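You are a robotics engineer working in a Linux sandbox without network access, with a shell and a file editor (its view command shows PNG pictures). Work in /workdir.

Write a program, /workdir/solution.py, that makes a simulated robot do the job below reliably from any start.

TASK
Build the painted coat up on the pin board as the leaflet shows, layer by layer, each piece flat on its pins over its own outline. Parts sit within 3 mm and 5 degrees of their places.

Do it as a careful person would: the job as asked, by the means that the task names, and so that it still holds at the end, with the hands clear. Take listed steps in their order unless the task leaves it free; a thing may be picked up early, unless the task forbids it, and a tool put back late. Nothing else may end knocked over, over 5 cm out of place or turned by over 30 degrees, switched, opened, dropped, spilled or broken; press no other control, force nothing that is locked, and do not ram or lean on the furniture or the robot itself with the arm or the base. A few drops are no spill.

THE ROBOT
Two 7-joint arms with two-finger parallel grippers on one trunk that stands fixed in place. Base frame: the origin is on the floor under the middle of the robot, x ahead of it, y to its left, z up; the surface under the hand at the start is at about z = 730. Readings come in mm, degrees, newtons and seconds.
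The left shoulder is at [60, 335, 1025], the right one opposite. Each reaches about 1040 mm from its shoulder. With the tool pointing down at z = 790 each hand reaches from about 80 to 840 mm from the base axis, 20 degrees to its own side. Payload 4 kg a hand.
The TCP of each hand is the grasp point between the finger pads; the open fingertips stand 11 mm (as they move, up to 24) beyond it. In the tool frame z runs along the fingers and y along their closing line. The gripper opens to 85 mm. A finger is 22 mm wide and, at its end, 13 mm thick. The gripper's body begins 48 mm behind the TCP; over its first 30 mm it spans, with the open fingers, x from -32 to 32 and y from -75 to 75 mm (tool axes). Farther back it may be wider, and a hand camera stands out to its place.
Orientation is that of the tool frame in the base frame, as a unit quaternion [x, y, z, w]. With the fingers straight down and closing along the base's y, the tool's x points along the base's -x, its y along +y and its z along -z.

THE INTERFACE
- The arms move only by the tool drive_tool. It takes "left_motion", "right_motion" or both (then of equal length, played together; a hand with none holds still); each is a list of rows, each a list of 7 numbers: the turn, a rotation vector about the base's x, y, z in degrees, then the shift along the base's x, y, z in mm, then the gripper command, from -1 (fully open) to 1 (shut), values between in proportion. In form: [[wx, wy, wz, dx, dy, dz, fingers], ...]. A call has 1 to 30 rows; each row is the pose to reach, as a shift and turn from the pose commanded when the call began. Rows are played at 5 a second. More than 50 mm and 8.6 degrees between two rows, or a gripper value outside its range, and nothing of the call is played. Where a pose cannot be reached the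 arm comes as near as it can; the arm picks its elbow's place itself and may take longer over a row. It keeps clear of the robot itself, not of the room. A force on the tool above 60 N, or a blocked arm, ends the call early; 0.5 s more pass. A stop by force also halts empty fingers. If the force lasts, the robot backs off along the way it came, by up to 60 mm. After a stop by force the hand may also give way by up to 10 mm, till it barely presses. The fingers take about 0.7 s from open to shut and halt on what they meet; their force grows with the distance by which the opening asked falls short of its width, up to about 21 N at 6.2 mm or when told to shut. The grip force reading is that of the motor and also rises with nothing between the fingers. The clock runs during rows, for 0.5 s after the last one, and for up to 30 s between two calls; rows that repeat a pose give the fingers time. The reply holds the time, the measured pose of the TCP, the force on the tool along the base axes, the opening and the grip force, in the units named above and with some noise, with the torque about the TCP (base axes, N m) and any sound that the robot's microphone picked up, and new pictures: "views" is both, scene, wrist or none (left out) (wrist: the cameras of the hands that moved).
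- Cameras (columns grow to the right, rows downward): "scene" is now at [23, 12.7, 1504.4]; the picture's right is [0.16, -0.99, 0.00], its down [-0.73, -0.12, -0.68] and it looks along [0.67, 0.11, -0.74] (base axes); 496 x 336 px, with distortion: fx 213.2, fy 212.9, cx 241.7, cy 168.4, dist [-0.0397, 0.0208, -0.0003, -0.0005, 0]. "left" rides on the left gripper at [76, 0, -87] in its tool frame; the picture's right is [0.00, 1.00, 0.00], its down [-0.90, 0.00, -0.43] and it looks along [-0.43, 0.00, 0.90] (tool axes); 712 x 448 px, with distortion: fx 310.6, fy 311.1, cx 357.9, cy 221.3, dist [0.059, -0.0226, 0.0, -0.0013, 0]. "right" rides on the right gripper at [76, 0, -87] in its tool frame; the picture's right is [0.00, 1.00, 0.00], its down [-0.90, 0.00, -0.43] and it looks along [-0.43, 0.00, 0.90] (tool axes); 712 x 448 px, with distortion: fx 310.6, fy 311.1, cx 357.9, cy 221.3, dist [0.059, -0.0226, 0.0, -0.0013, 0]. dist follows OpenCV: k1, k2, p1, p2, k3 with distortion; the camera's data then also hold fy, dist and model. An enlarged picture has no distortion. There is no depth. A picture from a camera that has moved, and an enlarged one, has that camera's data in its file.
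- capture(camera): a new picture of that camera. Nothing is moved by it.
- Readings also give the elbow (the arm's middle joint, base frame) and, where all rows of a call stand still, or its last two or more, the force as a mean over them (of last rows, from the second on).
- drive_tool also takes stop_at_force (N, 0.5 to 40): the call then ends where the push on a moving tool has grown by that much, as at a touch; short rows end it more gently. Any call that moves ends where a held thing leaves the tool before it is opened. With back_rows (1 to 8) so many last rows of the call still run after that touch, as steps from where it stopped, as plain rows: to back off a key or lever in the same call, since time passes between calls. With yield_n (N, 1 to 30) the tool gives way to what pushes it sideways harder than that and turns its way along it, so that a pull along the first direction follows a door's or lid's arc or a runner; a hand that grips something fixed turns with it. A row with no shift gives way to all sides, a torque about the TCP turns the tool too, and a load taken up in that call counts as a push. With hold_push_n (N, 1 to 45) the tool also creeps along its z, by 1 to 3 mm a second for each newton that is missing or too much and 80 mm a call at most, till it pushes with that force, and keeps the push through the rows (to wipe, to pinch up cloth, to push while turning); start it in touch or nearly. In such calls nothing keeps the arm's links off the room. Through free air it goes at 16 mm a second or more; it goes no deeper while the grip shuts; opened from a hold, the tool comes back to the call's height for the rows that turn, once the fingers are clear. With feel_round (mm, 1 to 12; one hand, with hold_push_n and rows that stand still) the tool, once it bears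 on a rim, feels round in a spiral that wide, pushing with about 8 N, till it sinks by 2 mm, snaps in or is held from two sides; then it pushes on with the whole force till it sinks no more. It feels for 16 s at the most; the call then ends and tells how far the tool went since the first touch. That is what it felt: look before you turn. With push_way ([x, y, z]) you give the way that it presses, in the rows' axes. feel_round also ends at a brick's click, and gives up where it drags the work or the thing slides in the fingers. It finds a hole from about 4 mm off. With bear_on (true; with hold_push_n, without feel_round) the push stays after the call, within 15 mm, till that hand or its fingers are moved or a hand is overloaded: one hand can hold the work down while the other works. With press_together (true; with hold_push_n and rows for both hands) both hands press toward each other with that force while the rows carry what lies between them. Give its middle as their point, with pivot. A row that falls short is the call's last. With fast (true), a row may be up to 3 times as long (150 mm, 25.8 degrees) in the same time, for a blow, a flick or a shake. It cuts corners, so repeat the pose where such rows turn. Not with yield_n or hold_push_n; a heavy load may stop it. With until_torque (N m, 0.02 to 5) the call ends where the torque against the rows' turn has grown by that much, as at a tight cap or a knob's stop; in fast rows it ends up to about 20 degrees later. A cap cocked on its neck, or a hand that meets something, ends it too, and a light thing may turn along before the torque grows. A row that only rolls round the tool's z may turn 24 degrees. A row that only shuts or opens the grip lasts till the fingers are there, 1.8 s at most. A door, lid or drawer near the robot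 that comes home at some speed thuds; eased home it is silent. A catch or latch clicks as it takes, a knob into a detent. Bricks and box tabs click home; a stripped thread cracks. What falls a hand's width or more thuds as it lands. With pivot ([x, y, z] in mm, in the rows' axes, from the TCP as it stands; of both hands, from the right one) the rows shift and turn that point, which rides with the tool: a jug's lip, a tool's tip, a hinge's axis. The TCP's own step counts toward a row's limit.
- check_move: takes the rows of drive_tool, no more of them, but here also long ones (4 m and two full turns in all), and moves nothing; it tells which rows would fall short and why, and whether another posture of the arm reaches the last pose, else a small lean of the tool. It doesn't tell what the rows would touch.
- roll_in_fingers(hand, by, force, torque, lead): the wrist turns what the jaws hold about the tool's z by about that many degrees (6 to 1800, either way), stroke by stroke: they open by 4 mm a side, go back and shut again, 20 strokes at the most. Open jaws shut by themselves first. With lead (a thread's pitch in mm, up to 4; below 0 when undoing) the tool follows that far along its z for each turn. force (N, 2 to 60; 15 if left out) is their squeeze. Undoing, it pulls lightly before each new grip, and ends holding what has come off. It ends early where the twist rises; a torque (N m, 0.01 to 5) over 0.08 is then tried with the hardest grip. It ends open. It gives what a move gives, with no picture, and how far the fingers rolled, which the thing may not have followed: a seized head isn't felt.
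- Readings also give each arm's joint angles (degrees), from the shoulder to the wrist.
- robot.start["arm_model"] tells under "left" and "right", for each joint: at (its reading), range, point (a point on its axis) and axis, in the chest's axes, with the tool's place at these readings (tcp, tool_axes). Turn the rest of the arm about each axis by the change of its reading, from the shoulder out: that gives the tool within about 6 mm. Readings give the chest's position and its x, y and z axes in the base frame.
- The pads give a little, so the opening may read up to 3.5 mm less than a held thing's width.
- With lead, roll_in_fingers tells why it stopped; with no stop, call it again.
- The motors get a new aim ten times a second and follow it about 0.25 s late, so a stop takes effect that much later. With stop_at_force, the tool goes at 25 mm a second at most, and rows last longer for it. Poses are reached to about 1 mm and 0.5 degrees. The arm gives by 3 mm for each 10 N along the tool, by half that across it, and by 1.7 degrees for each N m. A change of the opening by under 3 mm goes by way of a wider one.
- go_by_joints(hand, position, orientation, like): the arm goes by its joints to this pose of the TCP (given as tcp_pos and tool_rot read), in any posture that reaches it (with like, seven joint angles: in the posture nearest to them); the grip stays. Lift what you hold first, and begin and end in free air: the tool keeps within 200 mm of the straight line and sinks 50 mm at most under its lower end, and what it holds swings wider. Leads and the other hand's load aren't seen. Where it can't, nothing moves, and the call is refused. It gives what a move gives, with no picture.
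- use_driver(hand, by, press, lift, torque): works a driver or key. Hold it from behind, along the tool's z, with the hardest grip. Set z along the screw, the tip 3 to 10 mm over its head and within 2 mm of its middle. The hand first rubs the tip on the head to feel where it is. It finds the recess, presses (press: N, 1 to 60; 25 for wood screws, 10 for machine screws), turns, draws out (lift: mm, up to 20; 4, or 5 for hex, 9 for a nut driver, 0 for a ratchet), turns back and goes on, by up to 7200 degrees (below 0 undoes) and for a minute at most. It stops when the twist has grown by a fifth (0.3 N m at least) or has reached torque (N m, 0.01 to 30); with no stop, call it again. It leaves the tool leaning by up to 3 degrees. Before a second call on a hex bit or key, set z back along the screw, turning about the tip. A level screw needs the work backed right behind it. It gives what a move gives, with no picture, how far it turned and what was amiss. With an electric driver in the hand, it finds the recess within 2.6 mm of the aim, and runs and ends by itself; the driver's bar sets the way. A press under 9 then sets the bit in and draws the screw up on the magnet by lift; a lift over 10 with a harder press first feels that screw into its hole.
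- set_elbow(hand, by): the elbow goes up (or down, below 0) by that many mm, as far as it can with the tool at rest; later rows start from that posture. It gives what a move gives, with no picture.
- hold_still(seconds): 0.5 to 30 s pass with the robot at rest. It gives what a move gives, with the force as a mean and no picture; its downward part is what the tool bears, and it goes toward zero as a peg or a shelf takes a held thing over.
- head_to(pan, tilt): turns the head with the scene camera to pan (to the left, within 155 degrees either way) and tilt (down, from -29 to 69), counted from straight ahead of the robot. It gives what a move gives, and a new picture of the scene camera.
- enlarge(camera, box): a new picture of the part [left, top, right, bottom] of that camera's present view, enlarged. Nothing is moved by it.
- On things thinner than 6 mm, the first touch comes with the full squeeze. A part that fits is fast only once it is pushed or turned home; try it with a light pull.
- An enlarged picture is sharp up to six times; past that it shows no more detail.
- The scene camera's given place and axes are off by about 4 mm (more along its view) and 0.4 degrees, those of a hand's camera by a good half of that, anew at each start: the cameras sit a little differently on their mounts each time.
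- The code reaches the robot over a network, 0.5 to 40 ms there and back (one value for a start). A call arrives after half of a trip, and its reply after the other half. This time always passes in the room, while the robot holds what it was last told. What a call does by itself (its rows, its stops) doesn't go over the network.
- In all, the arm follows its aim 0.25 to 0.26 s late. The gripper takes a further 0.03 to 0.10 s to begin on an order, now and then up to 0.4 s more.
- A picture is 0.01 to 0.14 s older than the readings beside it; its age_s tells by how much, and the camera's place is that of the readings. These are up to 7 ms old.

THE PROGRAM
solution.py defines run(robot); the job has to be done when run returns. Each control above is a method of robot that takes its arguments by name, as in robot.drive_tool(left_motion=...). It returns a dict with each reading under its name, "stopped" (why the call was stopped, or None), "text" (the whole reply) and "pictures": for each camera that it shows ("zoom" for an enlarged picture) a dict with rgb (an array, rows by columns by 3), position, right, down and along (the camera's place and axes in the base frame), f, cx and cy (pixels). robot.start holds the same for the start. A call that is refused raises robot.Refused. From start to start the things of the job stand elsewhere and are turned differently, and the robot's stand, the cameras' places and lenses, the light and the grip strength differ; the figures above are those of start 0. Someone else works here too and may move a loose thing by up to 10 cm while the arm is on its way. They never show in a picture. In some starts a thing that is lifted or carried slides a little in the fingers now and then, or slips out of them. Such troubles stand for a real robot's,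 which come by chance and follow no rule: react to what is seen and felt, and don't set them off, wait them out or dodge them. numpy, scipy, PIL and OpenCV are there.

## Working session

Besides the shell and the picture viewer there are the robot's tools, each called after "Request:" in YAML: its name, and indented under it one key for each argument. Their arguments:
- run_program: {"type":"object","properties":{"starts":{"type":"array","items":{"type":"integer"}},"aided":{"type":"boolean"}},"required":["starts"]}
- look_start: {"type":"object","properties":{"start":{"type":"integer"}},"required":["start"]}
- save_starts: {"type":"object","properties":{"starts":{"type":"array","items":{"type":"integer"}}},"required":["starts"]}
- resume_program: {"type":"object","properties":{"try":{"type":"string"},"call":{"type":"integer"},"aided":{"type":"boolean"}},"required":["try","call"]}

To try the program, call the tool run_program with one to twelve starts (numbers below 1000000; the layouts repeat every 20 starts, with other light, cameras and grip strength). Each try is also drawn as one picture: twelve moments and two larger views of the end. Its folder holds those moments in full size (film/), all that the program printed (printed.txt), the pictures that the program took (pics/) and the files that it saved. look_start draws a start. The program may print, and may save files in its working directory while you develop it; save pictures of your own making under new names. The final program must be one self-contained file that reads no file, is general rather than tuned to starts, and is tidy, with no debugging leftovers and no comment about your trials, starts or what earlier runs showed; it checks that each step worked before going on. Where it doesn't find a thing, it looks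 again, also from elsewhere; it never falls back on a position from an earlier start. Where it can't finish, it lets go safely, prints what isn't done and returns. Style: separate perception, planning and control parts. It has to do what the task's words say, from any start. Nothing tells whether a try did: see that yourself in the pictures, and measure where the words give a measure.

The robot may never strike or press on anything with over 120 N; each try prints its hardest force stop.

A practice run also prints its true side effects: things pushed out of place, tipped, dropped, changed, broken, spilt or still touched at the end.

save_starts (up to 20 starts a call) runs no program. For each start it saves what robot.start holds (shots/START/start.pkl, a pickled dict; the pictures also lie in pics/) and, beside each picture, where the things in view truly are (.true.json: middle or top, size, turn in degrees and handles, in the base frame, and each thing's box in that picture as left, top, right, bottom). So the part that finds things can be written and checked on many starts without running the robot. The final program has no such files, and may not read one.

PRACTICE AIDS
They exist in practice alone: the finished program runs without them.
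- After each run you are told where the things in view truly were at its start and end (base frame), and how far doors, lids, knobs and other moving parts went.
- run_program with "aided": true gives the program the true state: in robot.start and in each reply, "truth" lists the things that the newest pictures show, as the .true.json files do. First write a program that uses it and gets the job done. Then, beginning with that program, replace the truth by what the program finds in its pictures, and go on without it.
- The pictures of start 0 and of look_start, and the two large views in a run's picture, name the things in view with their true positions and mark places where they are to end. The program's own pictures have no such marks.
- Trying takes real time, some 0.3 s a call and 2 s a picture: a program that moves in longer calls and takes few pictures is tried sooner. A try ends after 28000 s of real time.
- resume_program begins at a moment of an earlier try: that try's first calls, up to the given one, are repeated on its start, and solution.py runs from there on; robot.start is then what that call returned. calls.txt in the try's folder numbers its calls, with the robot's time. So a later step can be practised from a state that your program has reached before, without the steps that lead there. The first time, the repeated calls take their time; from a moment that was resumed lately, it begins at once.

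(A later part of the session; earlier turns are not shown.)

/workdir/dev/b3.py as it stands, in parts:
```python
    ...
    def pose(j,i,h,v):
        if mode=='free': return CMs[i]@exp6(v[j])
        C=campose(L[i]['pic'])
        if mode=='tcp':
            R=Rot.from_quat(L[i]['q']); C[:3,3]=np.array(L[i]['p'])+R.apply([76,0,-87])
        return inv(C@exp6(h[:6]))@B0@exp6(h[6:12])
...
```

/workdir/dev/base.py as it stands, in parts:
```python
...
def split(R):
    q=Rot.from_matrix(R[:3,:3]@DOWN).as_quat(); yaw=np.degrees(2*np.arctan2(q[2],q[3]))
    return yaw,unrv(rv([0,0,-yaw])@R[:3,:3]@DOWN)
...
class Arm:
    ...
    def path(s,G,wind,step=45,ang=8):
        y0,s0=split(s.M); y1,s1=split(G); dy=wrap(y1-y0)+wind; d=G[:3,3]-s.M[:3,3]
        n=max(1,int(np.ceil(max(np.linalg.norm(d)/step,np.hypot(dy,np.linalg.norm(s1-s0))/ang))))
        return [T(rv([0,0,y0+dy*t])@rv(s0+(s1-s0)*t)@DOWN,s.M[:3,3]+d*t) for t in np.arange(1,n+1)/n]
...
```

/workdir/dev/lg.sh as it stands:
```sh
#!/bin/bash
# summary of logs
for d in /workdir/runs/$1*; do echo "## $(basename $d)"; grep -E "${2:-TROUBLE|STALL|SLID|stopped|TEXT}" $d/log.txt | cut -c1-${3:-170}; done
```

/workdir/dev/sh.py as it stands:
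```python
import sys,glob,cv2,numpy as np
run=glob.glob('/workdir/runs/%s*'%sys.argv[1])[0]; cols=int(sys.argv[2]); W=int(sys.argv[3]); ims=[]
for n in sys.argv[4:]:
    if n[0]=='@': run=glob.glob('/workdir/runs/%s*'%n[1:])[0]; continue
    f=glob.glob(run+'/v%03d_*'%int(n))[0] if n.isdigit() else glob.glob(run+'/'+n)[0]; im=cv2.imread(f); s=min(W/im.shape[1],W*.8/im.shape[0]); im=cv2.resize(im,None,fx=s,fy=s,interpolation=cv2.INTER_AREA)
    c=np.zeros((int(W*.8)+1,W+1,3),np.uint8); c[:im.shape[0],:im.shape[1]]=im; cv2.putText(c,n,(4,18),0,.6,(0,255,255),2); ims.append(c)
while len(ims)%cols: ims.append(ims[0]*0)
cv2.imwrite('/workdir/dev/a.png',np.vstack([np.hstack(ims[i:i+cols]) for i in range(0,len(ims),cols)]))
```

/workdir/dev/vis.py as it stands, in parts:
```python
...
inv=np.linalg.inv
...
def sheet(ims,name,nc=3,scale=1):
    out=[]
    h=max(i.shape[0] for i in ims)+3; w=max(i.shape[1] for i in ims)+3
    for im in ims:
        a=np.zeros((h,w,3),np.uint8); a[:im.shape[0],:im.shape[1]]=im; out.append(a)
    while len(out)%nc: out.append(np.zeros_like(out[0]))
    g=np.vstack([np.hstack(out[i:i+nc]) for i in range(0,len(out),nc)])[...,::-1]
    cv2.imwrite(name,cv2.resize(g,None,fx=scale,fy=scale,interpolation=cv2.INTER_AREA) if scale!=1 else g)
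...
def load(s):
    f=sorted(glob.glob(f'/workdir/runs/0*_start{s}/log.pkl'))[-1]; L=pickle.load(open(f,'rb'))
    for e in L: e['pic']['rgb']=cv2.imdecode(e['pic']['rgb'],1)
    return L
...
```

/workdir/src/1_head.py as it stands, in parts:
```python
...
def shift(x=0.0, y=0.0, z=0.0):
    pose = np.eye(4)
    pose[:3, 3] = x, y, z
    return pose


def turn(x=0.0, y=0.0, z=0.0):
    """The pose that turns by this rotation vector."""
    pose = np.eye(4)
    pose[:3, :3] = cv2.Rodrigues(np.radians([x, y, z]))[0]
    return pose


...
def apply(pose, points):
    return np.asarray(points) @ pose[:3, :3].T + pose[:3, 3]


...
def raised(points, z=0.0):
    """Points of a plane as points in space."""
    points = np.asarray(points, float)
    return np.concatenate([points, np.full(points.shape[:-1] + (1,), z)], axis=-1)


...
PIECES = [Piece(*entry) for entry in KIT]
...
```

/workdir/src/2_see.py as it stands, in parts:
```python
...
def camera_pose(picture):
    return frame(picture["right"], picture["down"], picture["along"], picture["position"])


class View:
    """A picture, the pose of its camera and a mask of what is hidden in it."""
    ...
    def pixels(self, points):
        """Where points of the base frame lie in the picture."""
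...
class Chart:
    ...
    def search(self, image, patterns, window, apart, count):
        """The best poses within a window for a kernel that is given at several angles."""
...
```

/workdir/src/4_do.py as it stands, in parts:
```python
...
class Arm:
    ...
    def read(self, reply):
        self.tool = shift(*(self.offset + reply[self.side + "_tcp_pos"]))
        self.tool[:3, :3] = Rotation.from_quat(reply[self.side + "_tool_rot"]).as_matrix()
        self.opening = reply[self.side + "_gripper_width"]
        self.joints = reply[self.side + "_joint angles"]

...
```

View /workdir/dev/a.png

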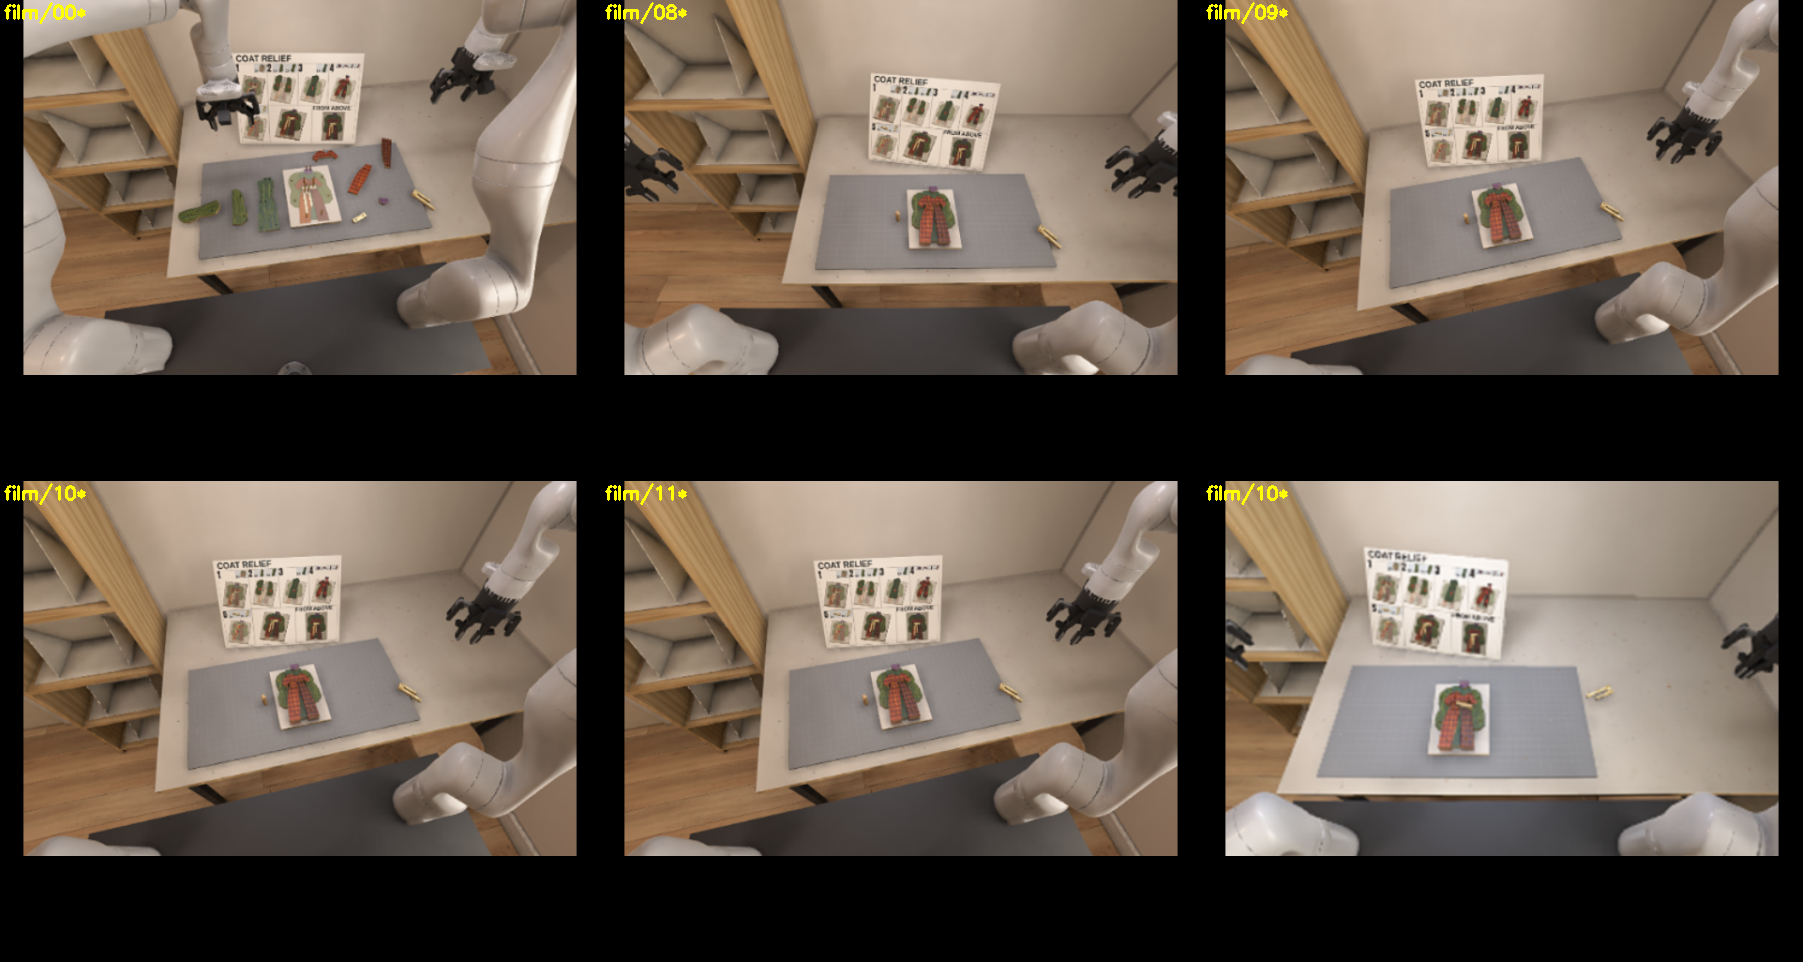

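```bash
cd /workdir && ls shots | head -50 | tr '\n' ' '; echo; ls shots/0 shots/0/pics; python - <<'E'
import json
t=json.load(open('/workdir/shots/0/pics/000_scene.true.json'))
for x in (t if isinstance(t,list) else t.get('things',t)): print(x)
E
cat dev/vis.py
```

```text
0 1 10 11 12 13 14 15 16 17 18 19 2 3 4 5 6 7 8 9 
shots/0:
pics
start.pkl

shots/0/pics:
000_left.json
000_left.png
000_left.true.json
000_right.json
000_right.png
000_right.true.json
000_scene.json
000_scene.png
000_scene.true.json
{'name': 'left olive sleeve', 'centre': [457.0, 379.0, 742.0], 'size': [48.0, 133.0, 9.0], 'yaw': -45.0, 'tilt': 0, 'foot_top_z': [738.0, 747.0], 'box': [163, 191, 183, 217]}
{'name': 'right olive sleeve', 'centre': [520.0, 257.0, 742.0], 'size': [46.0, 125.0, 9.0], 'yaw': -90.0, 'tilt': 0, 'foot_top_z': [738.0, 747.0], 'box': [194, 184, 209, 209]}
{'name': 'olive underlayer', 'centre': [520.0, 171.0, 742.0], 'size': [66.0, 187.0, 9.0], 'yaw': -90.0, 'tilt': 0, 'foot_top_z': [738.0, 747.0], 'box': [210, 182, 234, 220]}
{'name': 'chestnut checked skirt panel', 'centre': [525.0, -90.0, 742.0], 'size': [48.0, 129.0, 9.0], 'yaw': -91.0, 'tilt': 0, 'foot_top_z': [738.0, 747.0], 'box': [278, 193, 292, 221]}
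{'name': 'brown checked skirt panel', 'centre': [624.0, -335.0, 741.0], 'size': [39.0, 129.0, 9.0], 'yaw': 160.0, 'tilt': 6, 'foot_top_z': [730.0, 752.0], 'box': [327, 187, 358, 203]}
{'name': 'chestnut bodice', 'centre': [435.0, -359.0, 734.0], 'size': [91.0, 45.0, 9.0], 'yaw': 162.0, 'tilt': 0, 'foot_top_z': [730.0, 739.0], 'box': [348, 227, 363, 248]}
{'name': 'violet collar', 'centre': [383.0, 17.0, 742.0], 'size': [28.0, 22.0, 9.0], 'yaw': 77.0, 'tilt': 0, 'foot_top_z': [738.0, 747.0], 'box': [252, 232, 259, 239]}
{'name': 'cream belt ties', 'centre': [647.0, -103.0, 742.0], 'size': [26.0, 83.0, 9.0], 'yaw': -40.0, 'tilt': 0, 'foot_top_z': [738.0, 747.0], 'box': [281, 177, 295, 192]}
{'name': 'cream belt', 'centre': [693.0, -181.0, 742.0], 'size': [46.0, 14.0, 9.0], 'yaw': -86.0, 'tilt': 0, 'foot_top_z': [738.0, 747.0], 'box': [301, 177, 312, 181]}
{'name': 'pin board', 'centre': [530.0, 30.0, 763.0], 'size': [156.0, 210.0, 50.0], 'yaw': -90.0, 'tilt': 0, 'foot_top_z': [738.0, 788.0], 'box': [234, 179, 277, 228]}
{'name': 'coat work mat', 'centre': [540.0, 30.0, 734.0], 'size': [700.0, 340.0, 8.0], 'yaw': -90.0, 'tilt': 0, 'foot_top_z': [730.0, 738.0], 'box': [163, 163, 348, 254]}
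{'name': 'coat leaflet', 'centre': [834.0, 1.0, 863.0], 'size': [420.0, 193.0, 265.0], 'yaw': -92.0, 'tilt': 0, 'foot_top_z': [730.0, 995.0], 'box': [225, 99, 325, 175]}
import numpy as np, cv2, pickle
from scipy.spatial.transform import Rotation as Rot
from scipy.optimize import least_squares
from scipy import ndimage as ndi
np.set_printoptions(precision=2,suppress=True,linewidth=200)
def T(R=None,p=(0,0,0)):
    M=np.eye(4); M[:3,3]=p
    if R is not None: M[:3,:3]=R.as_matrix() if isinstance(R,Rot) else R
    return M
def exp6(v): return T(Rot.from_rotvec(v[3:],degrees=True),v[:3])
def log6(M): return np.r_[M[:3,3],Rot.from_matrix(M[:3,:3]).as_rotvec(degrees=True)]
inv=np.linalg.inv
def app(M,P): return np.asarray(P)@M[:3,:3].T+M[:3,3]
def campose(pic):
    return T(Rot.from_matrix(np.array([pic['right'],pic['down'],pic['along']]).T),pic['position'])
def proj(pic,Pc):
    x=Pc[...,:2]/Pc[...,2:]
    if 'dist' in pic:
        k1,k2,p1,p2,k3=pic['dist']; r2=(x**2).sum(-1,keepdims=True); a,b=x[...,:1],x[...,1:]
        x=x*(1+k1*r2+k2*r2**2)+np.concatenate([2*p1*a*b+p2*(r2+2*a*a),p1*(r2+2*b*b)+2*p2*a*b],-1)
    return x*[pic['f'],pic.get('fy',pic['f'])]+[pic['cx'],pic['cy']]
def sample(img,uv):
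    s=uv.shape[:-1]; m=uv.reshape(-1,2)
    if img.ndim==2: return ndi.map_coordinates(img,[m[:,1],m[:,0]],order=1,cval=np.nan).reshape(s)
    return np.stack([ndi.map_coordinates(img[...,c],[m[:,1],m[:,0]],order=1,cval=np.nan) for c in range(3)],-1).reshape(s+(3,))
def ortho(pic,CM,x0,x1,y0,y1,res,z=0):
    xs=np.arange(x0,x1,res); ys=np.arange(y1,y0,-res); X,Y=np.meshgrid(xs,ys)
    uv=proj(pic,app(CM,np.stack([X,Y,0*X+z],-1))).astype(np.float32)
    return cv2.remap(pic['rgb'],uv[...,0],uv[...,1],cv2.INTER_CUBIC)
def polypts(poly,step,z=0,closed=True,trim=1.0):
    P=[];N=[];I=[]
    poly=np.array(poly,float)
    for i in range(len(poly)-(0 if closed else 1)):
        a,b=poly[i],poly[(i+1)%len(poly)]; L=np.linalg.norm(b-a); t=(b-a)/L
        if L<2*trim+.2: continue
        for s in np.linspace(trim,L-trim,max(2,int(L/step))): P.append([*(a+t*s),z]); N.append([t[1],-t[0],0]); I.append(i)
    return np.array(P),np.array(N),np.array(I)
def search(pic,CM,P,N,rng,mode,n=41,img=None):
    s=np.linspace(-rng,rng,n)
    Q=P[:,None]+N[:,None]*s[None,:,None]
    g=img if img is not None else pic['rgb'].astype(float).mean(2)
    tn=np.cross(N,[0,0,1])
    v=np.mean([sample(g,proj(pic,app(CM,Q+tn[:,None]*k))) for k in(-.4,0,.4)],0)
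    if mode=='fall': r=-np.gradient(v,axis=1)
    elif mode=='rise': r=np.gradient(v,axis=1)
    elif mode=='abs': r=np.abs(np.gradient(v,axis=1)) if v.ndim==2 else np.linalg.norm(np.gradient(v,axis=1),axis=2)
    elif mode=='line': r=-v
    bad=np.isnan(r).any(1); r=ndi.gaussian_filter1d(np.nan_to_num(r),1.5,axis=1)
    k=r[:,1:-1].argmax(1)+1; i=np.arange(len(P)); a,b,c=r[i,k-1],r[i,k],r[i,k+1]
    d=np.clip(0.5*(a-c)/np.minimum(a-2*b+c,-1e-9),-1,1); off=s[k]+d*(s[1]-s[0])
    ok=~bad&(k>1)&(k<n-2)
    return off,ok,b
def fitpose(pic,CM,P,N,off,ok,sc=0.3):
    uv=proj(pic,app(CM,P+N*off[:,None]))[ok]; P=P[ok]; N=N[ok]
    tn=np.cross(N,[0,0,1]); t=proj(pic,app(CM,P+tn*.1))-proj(pic,app(CM,P)); t/=np.linalg.norm(t,axis=1,keepdims=True); n=np.c_[t[:,1],-t[:,0]]
    f=lambda v:((proj(pic,app(CM@exp6(v),P))-uv)*n).sum(1)
    r=least_squares(f,np.zeros(6),loss='cauchy',f_scale=sc)
    return CM@exp6(r.x),r.fun,(P,uv,n)
def sheet(ims,name,nc=3,scale=1):
    out=[]
    h=max(i.shape[0] for i in ims)+3; w=max(i.shape[1] for i in ims)+3
    for im in ims:
        a=np.zeros((h,w,3),np.uint8); a[:im.shape[0],:im.shape[1]]=im; out.append(a)
    while len(out)%nc: out.append(np.zeros_like(out[0]))
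    g=np.vstack([np.hstack(out[i:i+nc]) for i in range(0,len(out),nc)])[...,::-1]
    cv2.imwrite(name,cv2.resize(g,None,fx=scale,fy=scale,interpolation=cv2.INTER_AREA) if scale!=1 else g)
import glob
def load(s):
    f=sorted(glob.glob(f'/workdir/runs/0*_start{s}/log.pkl'))[-1]; L=pickle.load(open(f,'rb'))
    for e in L: e['pic']['rgb']=cv2.imdecode(e['pic']['rgb'],1)
    return L
STARTS=[s for s in range(20,40) if s!=30]
```

```bash
cd /workdir && python - <<'E'
import cv2,numpy as np,json
ims=[]
for s in range(20):
    im=cv2.imread(f'shots/{s}/pics/000_scene.png'); cv2.putText(im,str(s),(4,20),0,.7,(0,255,255),2); ims.append(im)
    t=json.load(open(f'shots/{s}/pics/000_scene.true.json')); t=t if isinstance(t,list) else t['things']
    d={x['name']:x for x in t}
    print(s,[(d[n]['centre'][:2],d[n]['yaw']) for n in ('coat work mat','pin board','coat leaflet') if n in d], 'y range', min(x['centre'][1] for x in t), max(x['centre'][1] for x in t), 'xmax', max(x['centre'][0] for x in t if 'leaf' not in x['name']))
cv2.imwrite('dev/a.png',np.vstack([np.hstack(ims[i:i+4]) for i in range(0,20,4)]))
E
```

```text
0 [([540.0, 30.0], -90.0), ([530.0, 30.0], -90.0), ([834.0, 1.0], -92.0)] y range -359.0 379.0 xmax 693.0
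1 [([490.0, -20.0], -90.0), ([480.0, -20.0], -90.0), ([780.0, 22.0], -88.0)] y range -405.0 370.0 xmax 643.0
2 [([490.0, 80.0], -90.0), ([480.0, 80.0], -90.0), ([795.0, 54.0], -88.0)] y range -344.0 470.0 xmax 624.0
3 [([590.0, -20.0], -90.0), ([580.0, -20.0], -90.0)] y range -391.0 335.0 xmax 739.0
4 [([440.0, -120.0], -90.0), ([430.0, -120.0], -90.0), ([760.0, -129.0], -92.0)] y range -499.0 219.0 xmax 597.0
5 [([440.0, 30.0], -90.0), ([430.0, 30.0], -90.0), ([759.0, 71.0], -88.0)] y range -326.0 399.0 xmax 616.0
6 [([440.0, 80.0], -90.0), ([430.0, 80.0], -90.0), ([763.0, 68.0], -81.0)] y range -264.0 426.0 xmax 609.0
7 [([490.0, -20.0], -90.0), ([480.0, -20.0], -90.0), ([789.0, 18.0], -88.0)] y range -435.0 336.0 xmax 670.0
8 [([440.0, -120.0], -90.0), ([430.0, -120.0], -90.0), ([749.0, -125.0], -98.0)] y range -477.0 232.0 xmax 579.0
9 [([390.0, 80.0], -90.0), ([380.0, 80.0], -90.0), ([709.0, 164.0], -98.0)] y range -324.0 454.0 xmax 545.0
10 [([440.0, 30.0], -90.0), ([430.0, 30.0], -90.0), ([725.0, 62.0], -91.0)] y range -383.0 354.0 xmax 588.0
11 [([490.0, -120.0], -90.0), ([480.0, -120.0], -90.0), ([804.0, -75.0], -84.0)] y range -483.0 220.0 xmax 644.0
12 [([490.0, -20.0], -90.0), ([480.0, -20.0], -90.0), ([809.0, 24.0], -79.0)] y range -389.0 317.0 xmax 624.0
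13 [([390.0, -70.0], -90.0), ([380.0, -70.0], -90.0), ([712.0, -29.0], -88.0)] y range -475.0 275.0 xmax 537.0
14 [([390.0, 30.0], -90.0), ([380.0, 30.0], -90.0), ([691.0, 30.0], -94.0)] y range -335.0 406.0 xmax 533.0
15 [([540.0, 30.0], -90.0), ([530.0, 30.0], -90.0), ([853.0, 11.0], -98.0)] y range -388.0 377.0 xmax 674.0
16 [([490.0, -20.0], -90.0), ([480.0, -20.0], -90.0), ([814.0, -24.0], -94.0)] y range -407.0 347.0 xmax 644.0
17 [([390.0, -20.0], -90.0), ([380.0, -20.0], -90.0), ([706.0, -105.0], -97.0)] y range -383.0 338.0 xmax 499.0
18 [([390.0, 30.0], -90.0), ([380.0, 30.0], -90.0), ([706.0, 64.0], -81.0)] y range -364.0 367.0 xmax 552.0
19 [([490.0, -20.0], -90.0), ([480.0, -20.0], -90.0)] y range -420.0 337.0 xmax 626.0
```

View /workdir/dev/a.png

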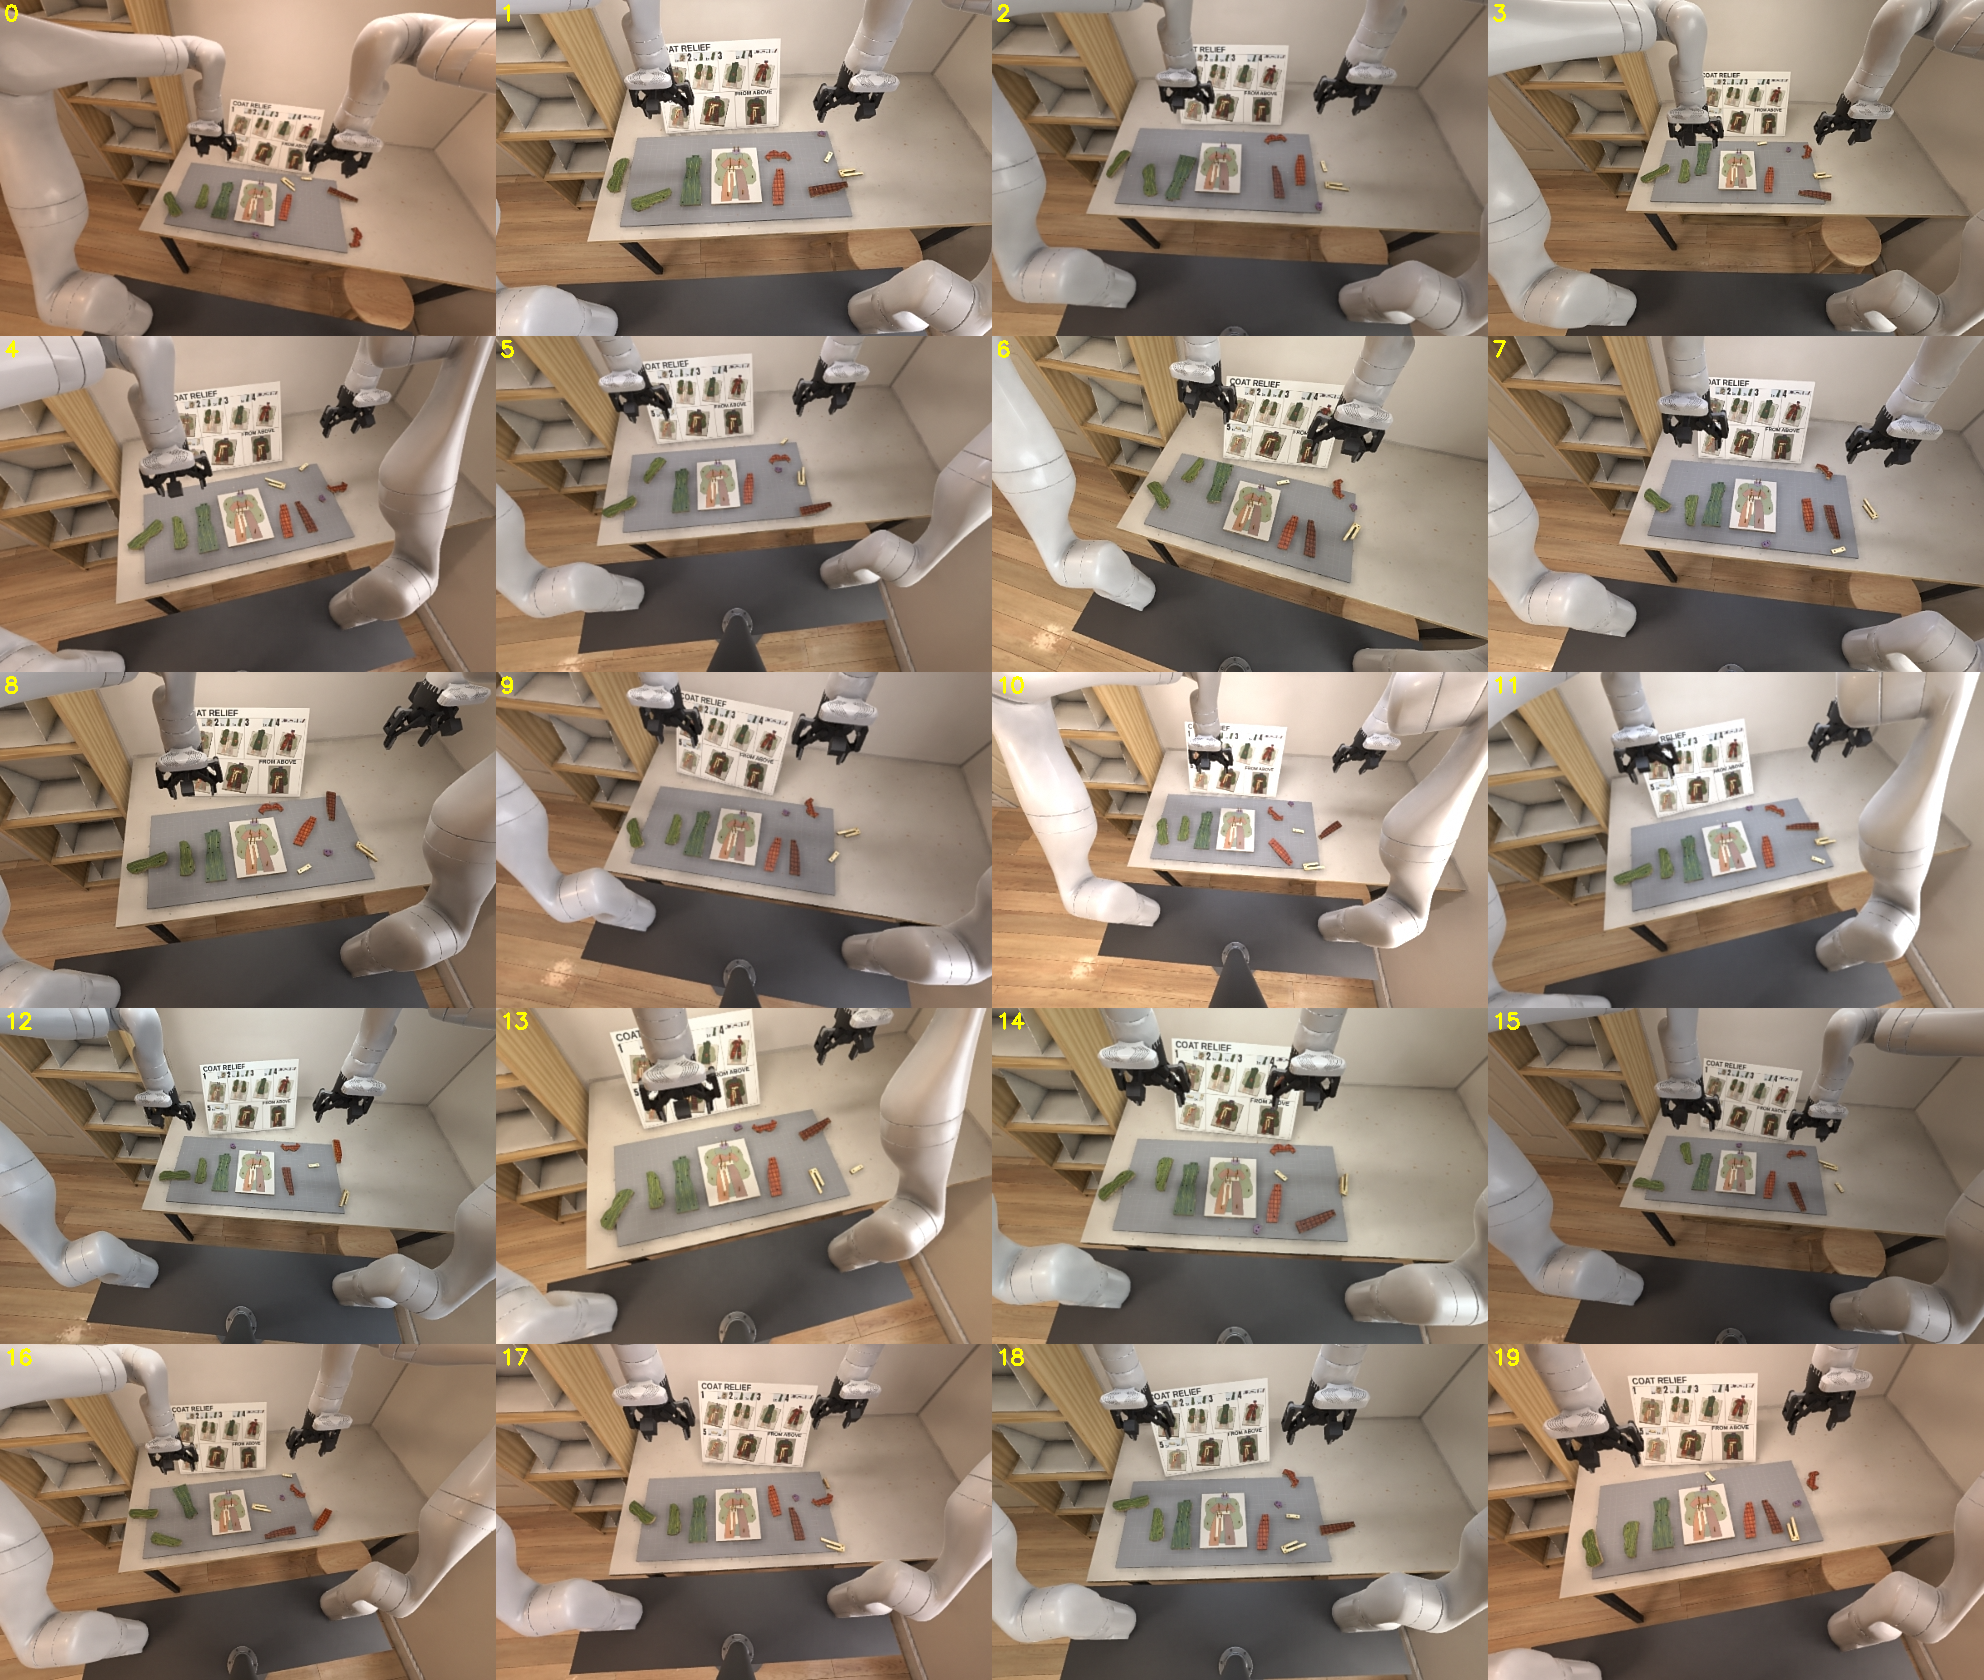

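```bash
cd /workdir && cat > dev/t27.py <<'E'
from ld import *
import json
ims=[]
for s in (4,9,0,13):
    st=pickle.load(open(f'/workdir/shots/{s}/start.pkl','rb')); p=st['pictures']['scene']
    t=json.load(open(f'/workdir/shots/{s}/pics/000_scene.true.json')); t=t if isinstance(t,list) else t['things']
    m={x['name']:x for x in t}['coat work mat']; M=shift(*m['centre'][:2],730)@turn(z=-90)
    v=View(p,camera_pose(p)); xs=np.arange(-1000,1300,2.5); ys=np.arange(900,-400,-2.5)
    P=apply(M,raised(np.stack(np.meshgrid(xs,ys),-1))); u=v.pixels(P).astype(np.float32)
    im=cv2.remap(p['rgb'],u,None,cv2.INTER_CUBIC)
    for x in range(-1000,1300,100):
        c=int((x+1000)/2.5); cv2.line(im,(c,0),(c,519),(255,255,0) if x%500==0 else (90,90,90),1)
    for y in range(-400,900,100):
        r=int((900-y)/2.5); cv2.line(im,(0,r),(920,r),(255,255,0) if y%500==0 else (90,90,90),1)
    c=apply(inv(M),v.pose[:3,3]); print(s,c)
    ims.append(im)
sheet(ims,'/workdir/dev/a.png',2)
E
cd dev && python t27.py
```

```text
4 [-104.6 -427.7  761.2]
9 [  69.6 -384.2  754. ]
0 [  17.3 -517.   774.4]
13 [ -55.8 -384.9  753.9]
```

View /workdir/dev/a.png

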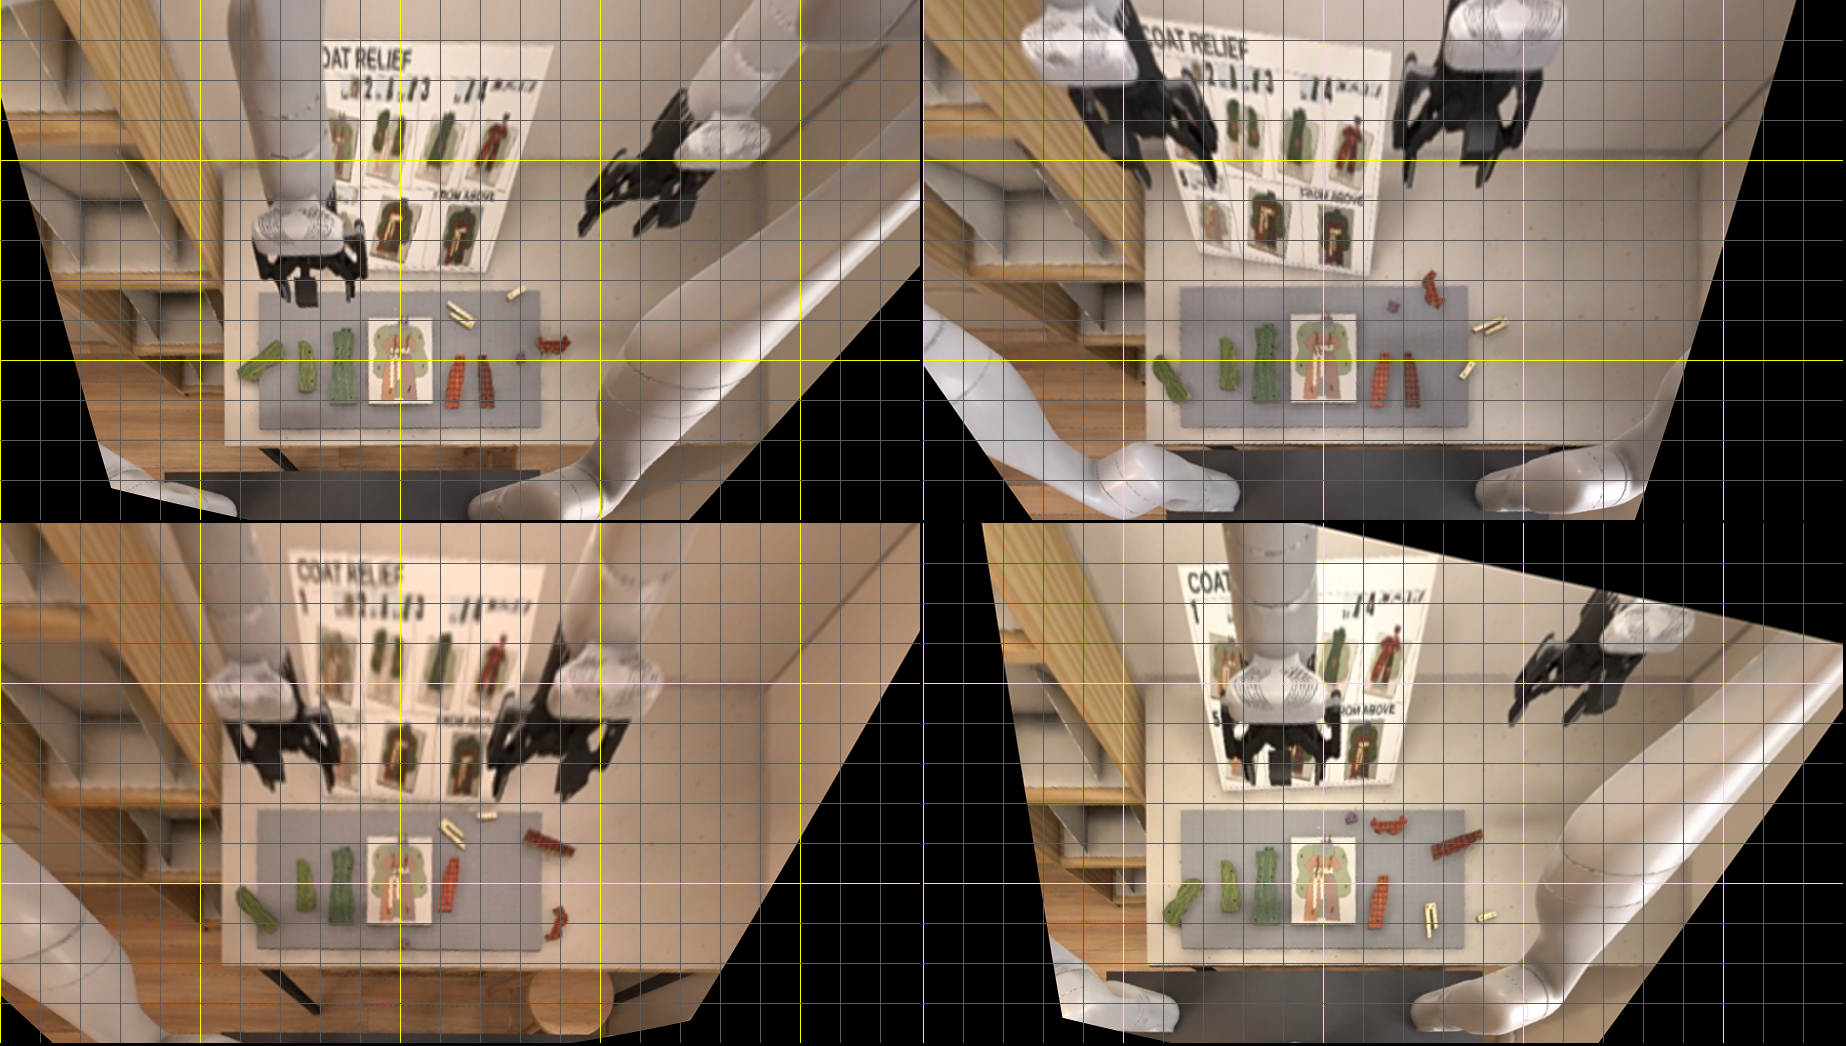

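```bash
cd /workdir && for s in 37 29; do dev/lg.sh 024_start$s '.' 170 | awk '/DROPPED belt/{n++} n>=1' | grep -v -E 'steadied|sink|settle|hue|marks|probe' | awk '/DROPPED belt/{k=0} {k++} k<22' | tail -48; done
```

```text
[389] DROPPED belt 34.64
[389] TROUBLE belt dropped for a test 
[389] ===== belt 2
[395] survey {'belt ties': 0.69, 'belt': 0.43}
[398] look_over {'belt ties': 0.67, 'belt': 0.43}
[399]    measure #94 belt q 0.68 seen 1.00 [ 231.88 -340.66  747.2 ] tilt 59.3
[400]    measure #95 belt q 0.69 seen 1.00 [ 233.71 -339.    757.75] tilt 52.8
[403]    lead #96 belt BACK q 0.63 seen 1.00 [381.34  24.64 783.01] tilt 18.9
[404]    lead #97 belt BACK q 0.67 seen 1.00 [378.7   27.15 765.54] tilt 53.1
[405]    lead #98 belt BACK q 0.49 seen 1.00 [365.34  31.05 755.39] tilt 38.8
[405] scan [389.68 -18.67 737.62] []
[409] look_over {}
[410]    measure #99 belt BACK q 0.62 seen 1.00 [379.36  25.8  782.06] tilt 13.6
[414] scan [389.42 161.33 737.64] []
[417] scan [ 389.94 -198.67  737.6 ] []
[420]    lead #100 belt q 0.43 seen 1.00 [734.63  90.25 748.19] tilt 25.6
[420] scan [539.68 -18.46 737.63] []
[425]    lead #101 belt q 0.51 seen 1.00 [698.04  19.93 746.14] tilt 46.0
[426]    lead #102 belt q 0.57 seen 1.00 [689.58  33.16 746.68] tilt 47.0
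[427]    lead #103 belt q 0.40 seen 1.00 [728.2  -19.07 747.06] tilt 33.4
[428]    lead #104 belt BACK q 0.48 seen 1.00 [707.62 -11.88 749.5 ] tilt 20.7
[361]    measure #82 belt q 0.31 seen 1.00 [363.04 -13.54 749.18] tilt 40.9
[362]    measure #83 belt q 0.49 seen 1.00 [363.94 -18.68 751.55] tilt 18.2
[365]    lead #84 belt q 0.97 seen 1.00 [363.1  -10.11 753.91] tilt 28.0
[366]    lead #85 belt q 0.80 seen 1.00 [370.98  -5.63 775.52] tilt 33.5
[366] scan [390.92  81.01 738.02] []
[368] look_over {'belt': 0.48}
[369]    measure #86 belt q 0.99 seen 1.00 [364.55  -9.05 757.05] tilt 28.7
[369] grasp right 14.15 5.0 2.4 [432.75  45.44 769.07 223.12  11.69 -11.95] [532.71  49.64 805.03 223.41  -8.25   8.72]
[371]    measure #87 belt q 0.99 seen 1.00 [364.9   -9.54 757.44] tilt 28.7
[373]    at grasp [-0.67 -0.73  0.76 -0.13  0.29  0.15] 24.5
[374]    gripped 14.15 14.2
[375]    in_hand #88 belt q 0.94 seen 0.62 [365.53  -9.28 757.45] tilt 28.7 [ 0.63  0.26  0.01 -0.04  0.    1.71] 14.2 
[378] DROPPED belt 148.51
[378] TROUBLE belt dropped for a test 
[378] ===== belt 2
[384] survey {'belt ties': 0.6}
[388]    lead #89 belt q 0.89 seen 1.00 [391.46  31.68 774.53] tilt 5.4
[389]    lead #90 belt q 0.91 seen 1.00 [394.6   26.73 762.77] tilt 4.4
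[390]    lead #91 belt q 0.66 seen 1.00 [396.59  29.26 755.74] tilt 23.7
[390] scan [390.65  81.02 738.02] []
[392] look_over {}
[393]    measure #92 belt q 0.97 seen 1.00 [392.57  29.32 770.27] tilt 3.0
[393] grasp right 14.15 5.0 2.4 [483.56  46.58 788.46 222.81   2.92  -0.74] [530.81  49.45 804.78 223.6   -0.     0.  ]
[395]    measure #93 belt q 0.98 seen 1.00 [393.32  28.63 768.03] tilt 0.0
[398]    at grasp [ 0.22 -0.05  0.38  0.08 -0.24 -0.1 ] 23.8
[399]    gripped 14.15 14.0
[400]    in_hand #94 belt q 0.79 seen 0.63 [393.41  28.45 768.04] tilt 0.0 [ 0.09 -0.18  0.01 -0.    0.    0.95] 14.0 
[403] DROPPED belt 109.23
[403] TROUBLE belt dropped for a test 
[403] ===== belt 3
[409] survey {'belt ties': 0.6}
[412]    lead #95 belt BACK q 0.45 seen 1.00 [397.37  69.32 790.51] tilt 46.9
[413]    lead #96 belt BACK q 0.52 seen 1.00 [390.27  60.93 745.82] tilt 28.4
[413] scan [390.23  80.55 738.02] []
[417]    lead #97 belt q 0.70 seen 0.77 [382.48  27.26 748.58] tilt 52.8
[418]    lead #98 belt q 0.76 seen 0.64 [392.6   56.   784.29] tilt 60.0
[419]    lead #99 belt BACK q 0.47 seen 0.75 [287.55 519.07 745.62] tilt 42.3
[420]    lead #100 belt BACK q 0.39 seen 0.77 [442.64 512.93 749.67] tilt 26.5
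[421]    lead #101 belt BACK q 0.39 seen 1.00 [300.3  514.34 749.45] tilt 20.5
[421] scan [390.24 260.55 738.02] [array([283., 520., 747.]), array([445., 506., 747.])]
[423] look_over {}
[425] look_over {}
[429]    lead #102 belt BACK q 0.45 seen 0.83 [377.64  77.52 748.36] tilt 26.0
[429] scan [390.23 -99.45 738.02] []
[432] scan [540.23  80.55 738.03] []
[435]    lead #103 belt q 0.57 seen 1.00 [388.64  58.56 782.64] tilt 19.8
[436]    lead #104 belt q 0.56 seen 1.00 [359.23  39.24 747.83] tilt 25.2
[437]    lead #105 belt BACK q 0.13 seen 0.69 [380.98 528.34 747.24] tilt 25.3
```

```bash
cd /workdir && python dev/sh.py 024_start37 4 460 94 96 97 99 @024_start29 95 97 98 103
```

```text
(no output)
```

View /workdir/dev/a.png

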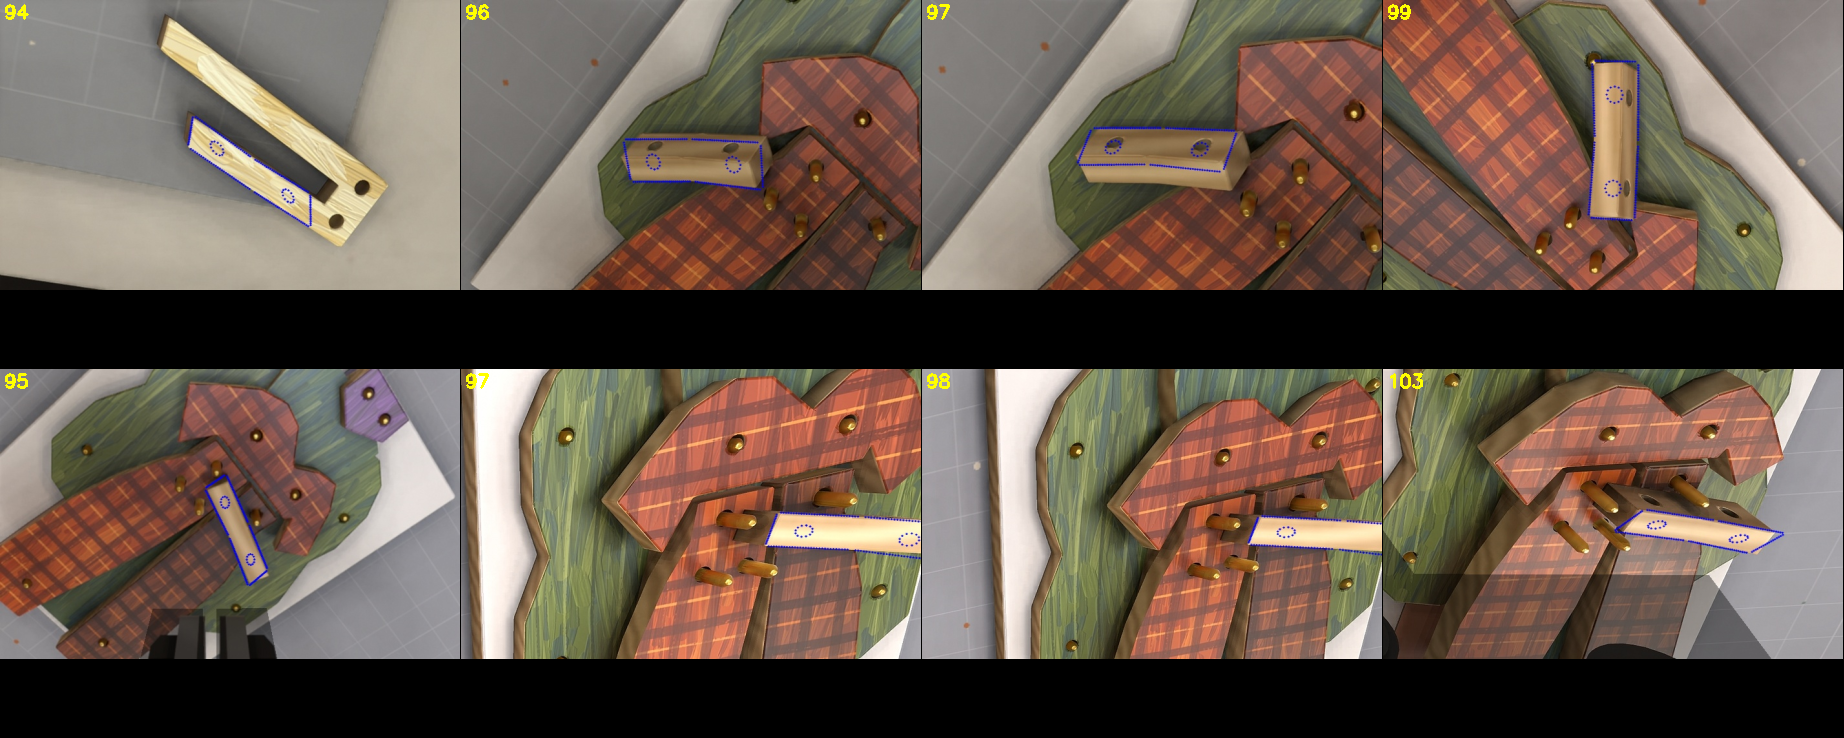

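```bash
cd /workdir && cat > dev/t28.py <<'E'
from ld import *
import re
for d in sorted(glob.glob('/workdir/runs/0*')):
    if not os.path.exists(d+'/log.txt'): continue
    L=open(d+'/log.txt').read().split('\n')
    for i,l in enumerate(L):
        if 'TROUBLE' in l and 'slipped' in l:
            name=l.split('TROUBLE ')[1].split(' it sl')[0]
            f=lambda s: np.array(re.search(r'seen \S+ \[([^\]]*)\]',s).group(1).split(),float)
            bef=[x for x in L[:i] if 'measure #' in x and name+' q' in x]; aft=[x for x in L[i:] if 'measure #' in x and name in x and float(re.search(r' q (\S+)',x).group(1))>.7]
            b=[x for x in L if 'board #' in x]
            if bef and b: print(d[-11:],name.ljust(22),'from',(f(bef[-1])-f(b[0])).round(),'to',aft and ((f(aft[0])-f(b[0])).round(), aft[0].split('#')[1][:30], aft[0][-10:]))
E
cd dev && python t28.py; ls /workdir/runs | cut -c1-3 | uniq -c | tr '\n' ' '; python - <<'E'
from ld import *
for p in PIECES: print(p.name,[(round(f.polygon[2,0]*2),round(f.thickness)) for f in p.faces[2:]])
E
```

```text
018_start22 left sleeve            from [ 31. 255.  -3.] to (array([ 28., 255.,  -3.]), '5 left sleeve q 0.96 seen 1.00', '] tilt 0.0')
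018_start25 underlayer             from [-17. 139.  -3.] to (array([-20., 139.,  -3.]), '21 underlayer q 0.85 seen 1.00', '] tilt 0.0')
018_start25 belt                   from [ 186. -297.   -4.] to (array([ 163., -188.,   -3.]), '70 belt q 0.99 seen 1.00 [ 592', '] tilt 0.0')
023_start22 underlayer             from [-20.  92.  21.] to (array([-20.,  92.,  22.]), '34 underlayer q 0.75 seen 0.91', '23 771.49]')
023_start22 brown skirt panel      from [ -44. -146.   -3.] to (array([ -49., -146.,   -3.]), '85 brown skirt panel q 0.90 se', '98 746.68]')
023_start22 brown skirt panel      from [ -49. -146.   -3.] to (array([ -67., -148.,   -3.]), '88 brown skirt panel q 0.91 se', '93 746.68]')
023_start25 left sleeve            from [ 31. 146.   6.] to (array([ 23., 140.,   6.]), '9 left sleeve q 0.78 seen 0.99', '77 756.03]')
023_start25 brown skirt panel      from [-136. -351.   -4.] to (array([-137., -348.,   -2.]), '91 brown skirt panel q 0.91 se', '2  747.74]')
023_start25 belt                   from [ 188. -297.   -4.] to (array([ 190., -300.,   -6.]), '107 belt q 0.99 seen 1.00 [ 61', '   743.86]')
024_start31 right sleeve           from [-15. 230.  -3.] to (array([ 16., -37.,  14.]), '16 right sleeve q 0.95 seen 1.', ' tilt 18.4')
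024_start32 collar                 from [130. 110.  -3.] to (array([18., 74.,  9.]), '50 collar BACK q 0.88 seen 1.0', '] tilt 0.0')
      1 002       1 003       1 004       1 005       1 006       2 007       2 008       9 009       8 010       1 011       1 012       1 013       4 014       1 015       1 016       1 017       4 018       2 019       4 020       4 021       1 022       6 023       6 024 left sleeve []
right sleeve []
underlayer []
bodice []
collar [(23, 28), (31, 26), (28, 22)]
chestnut skirt panel [(136, 37)]
brown skirt panel [(131, 34), (133, 36)]
belt [(47, 14)]
belt ties [(85, 26)]
```

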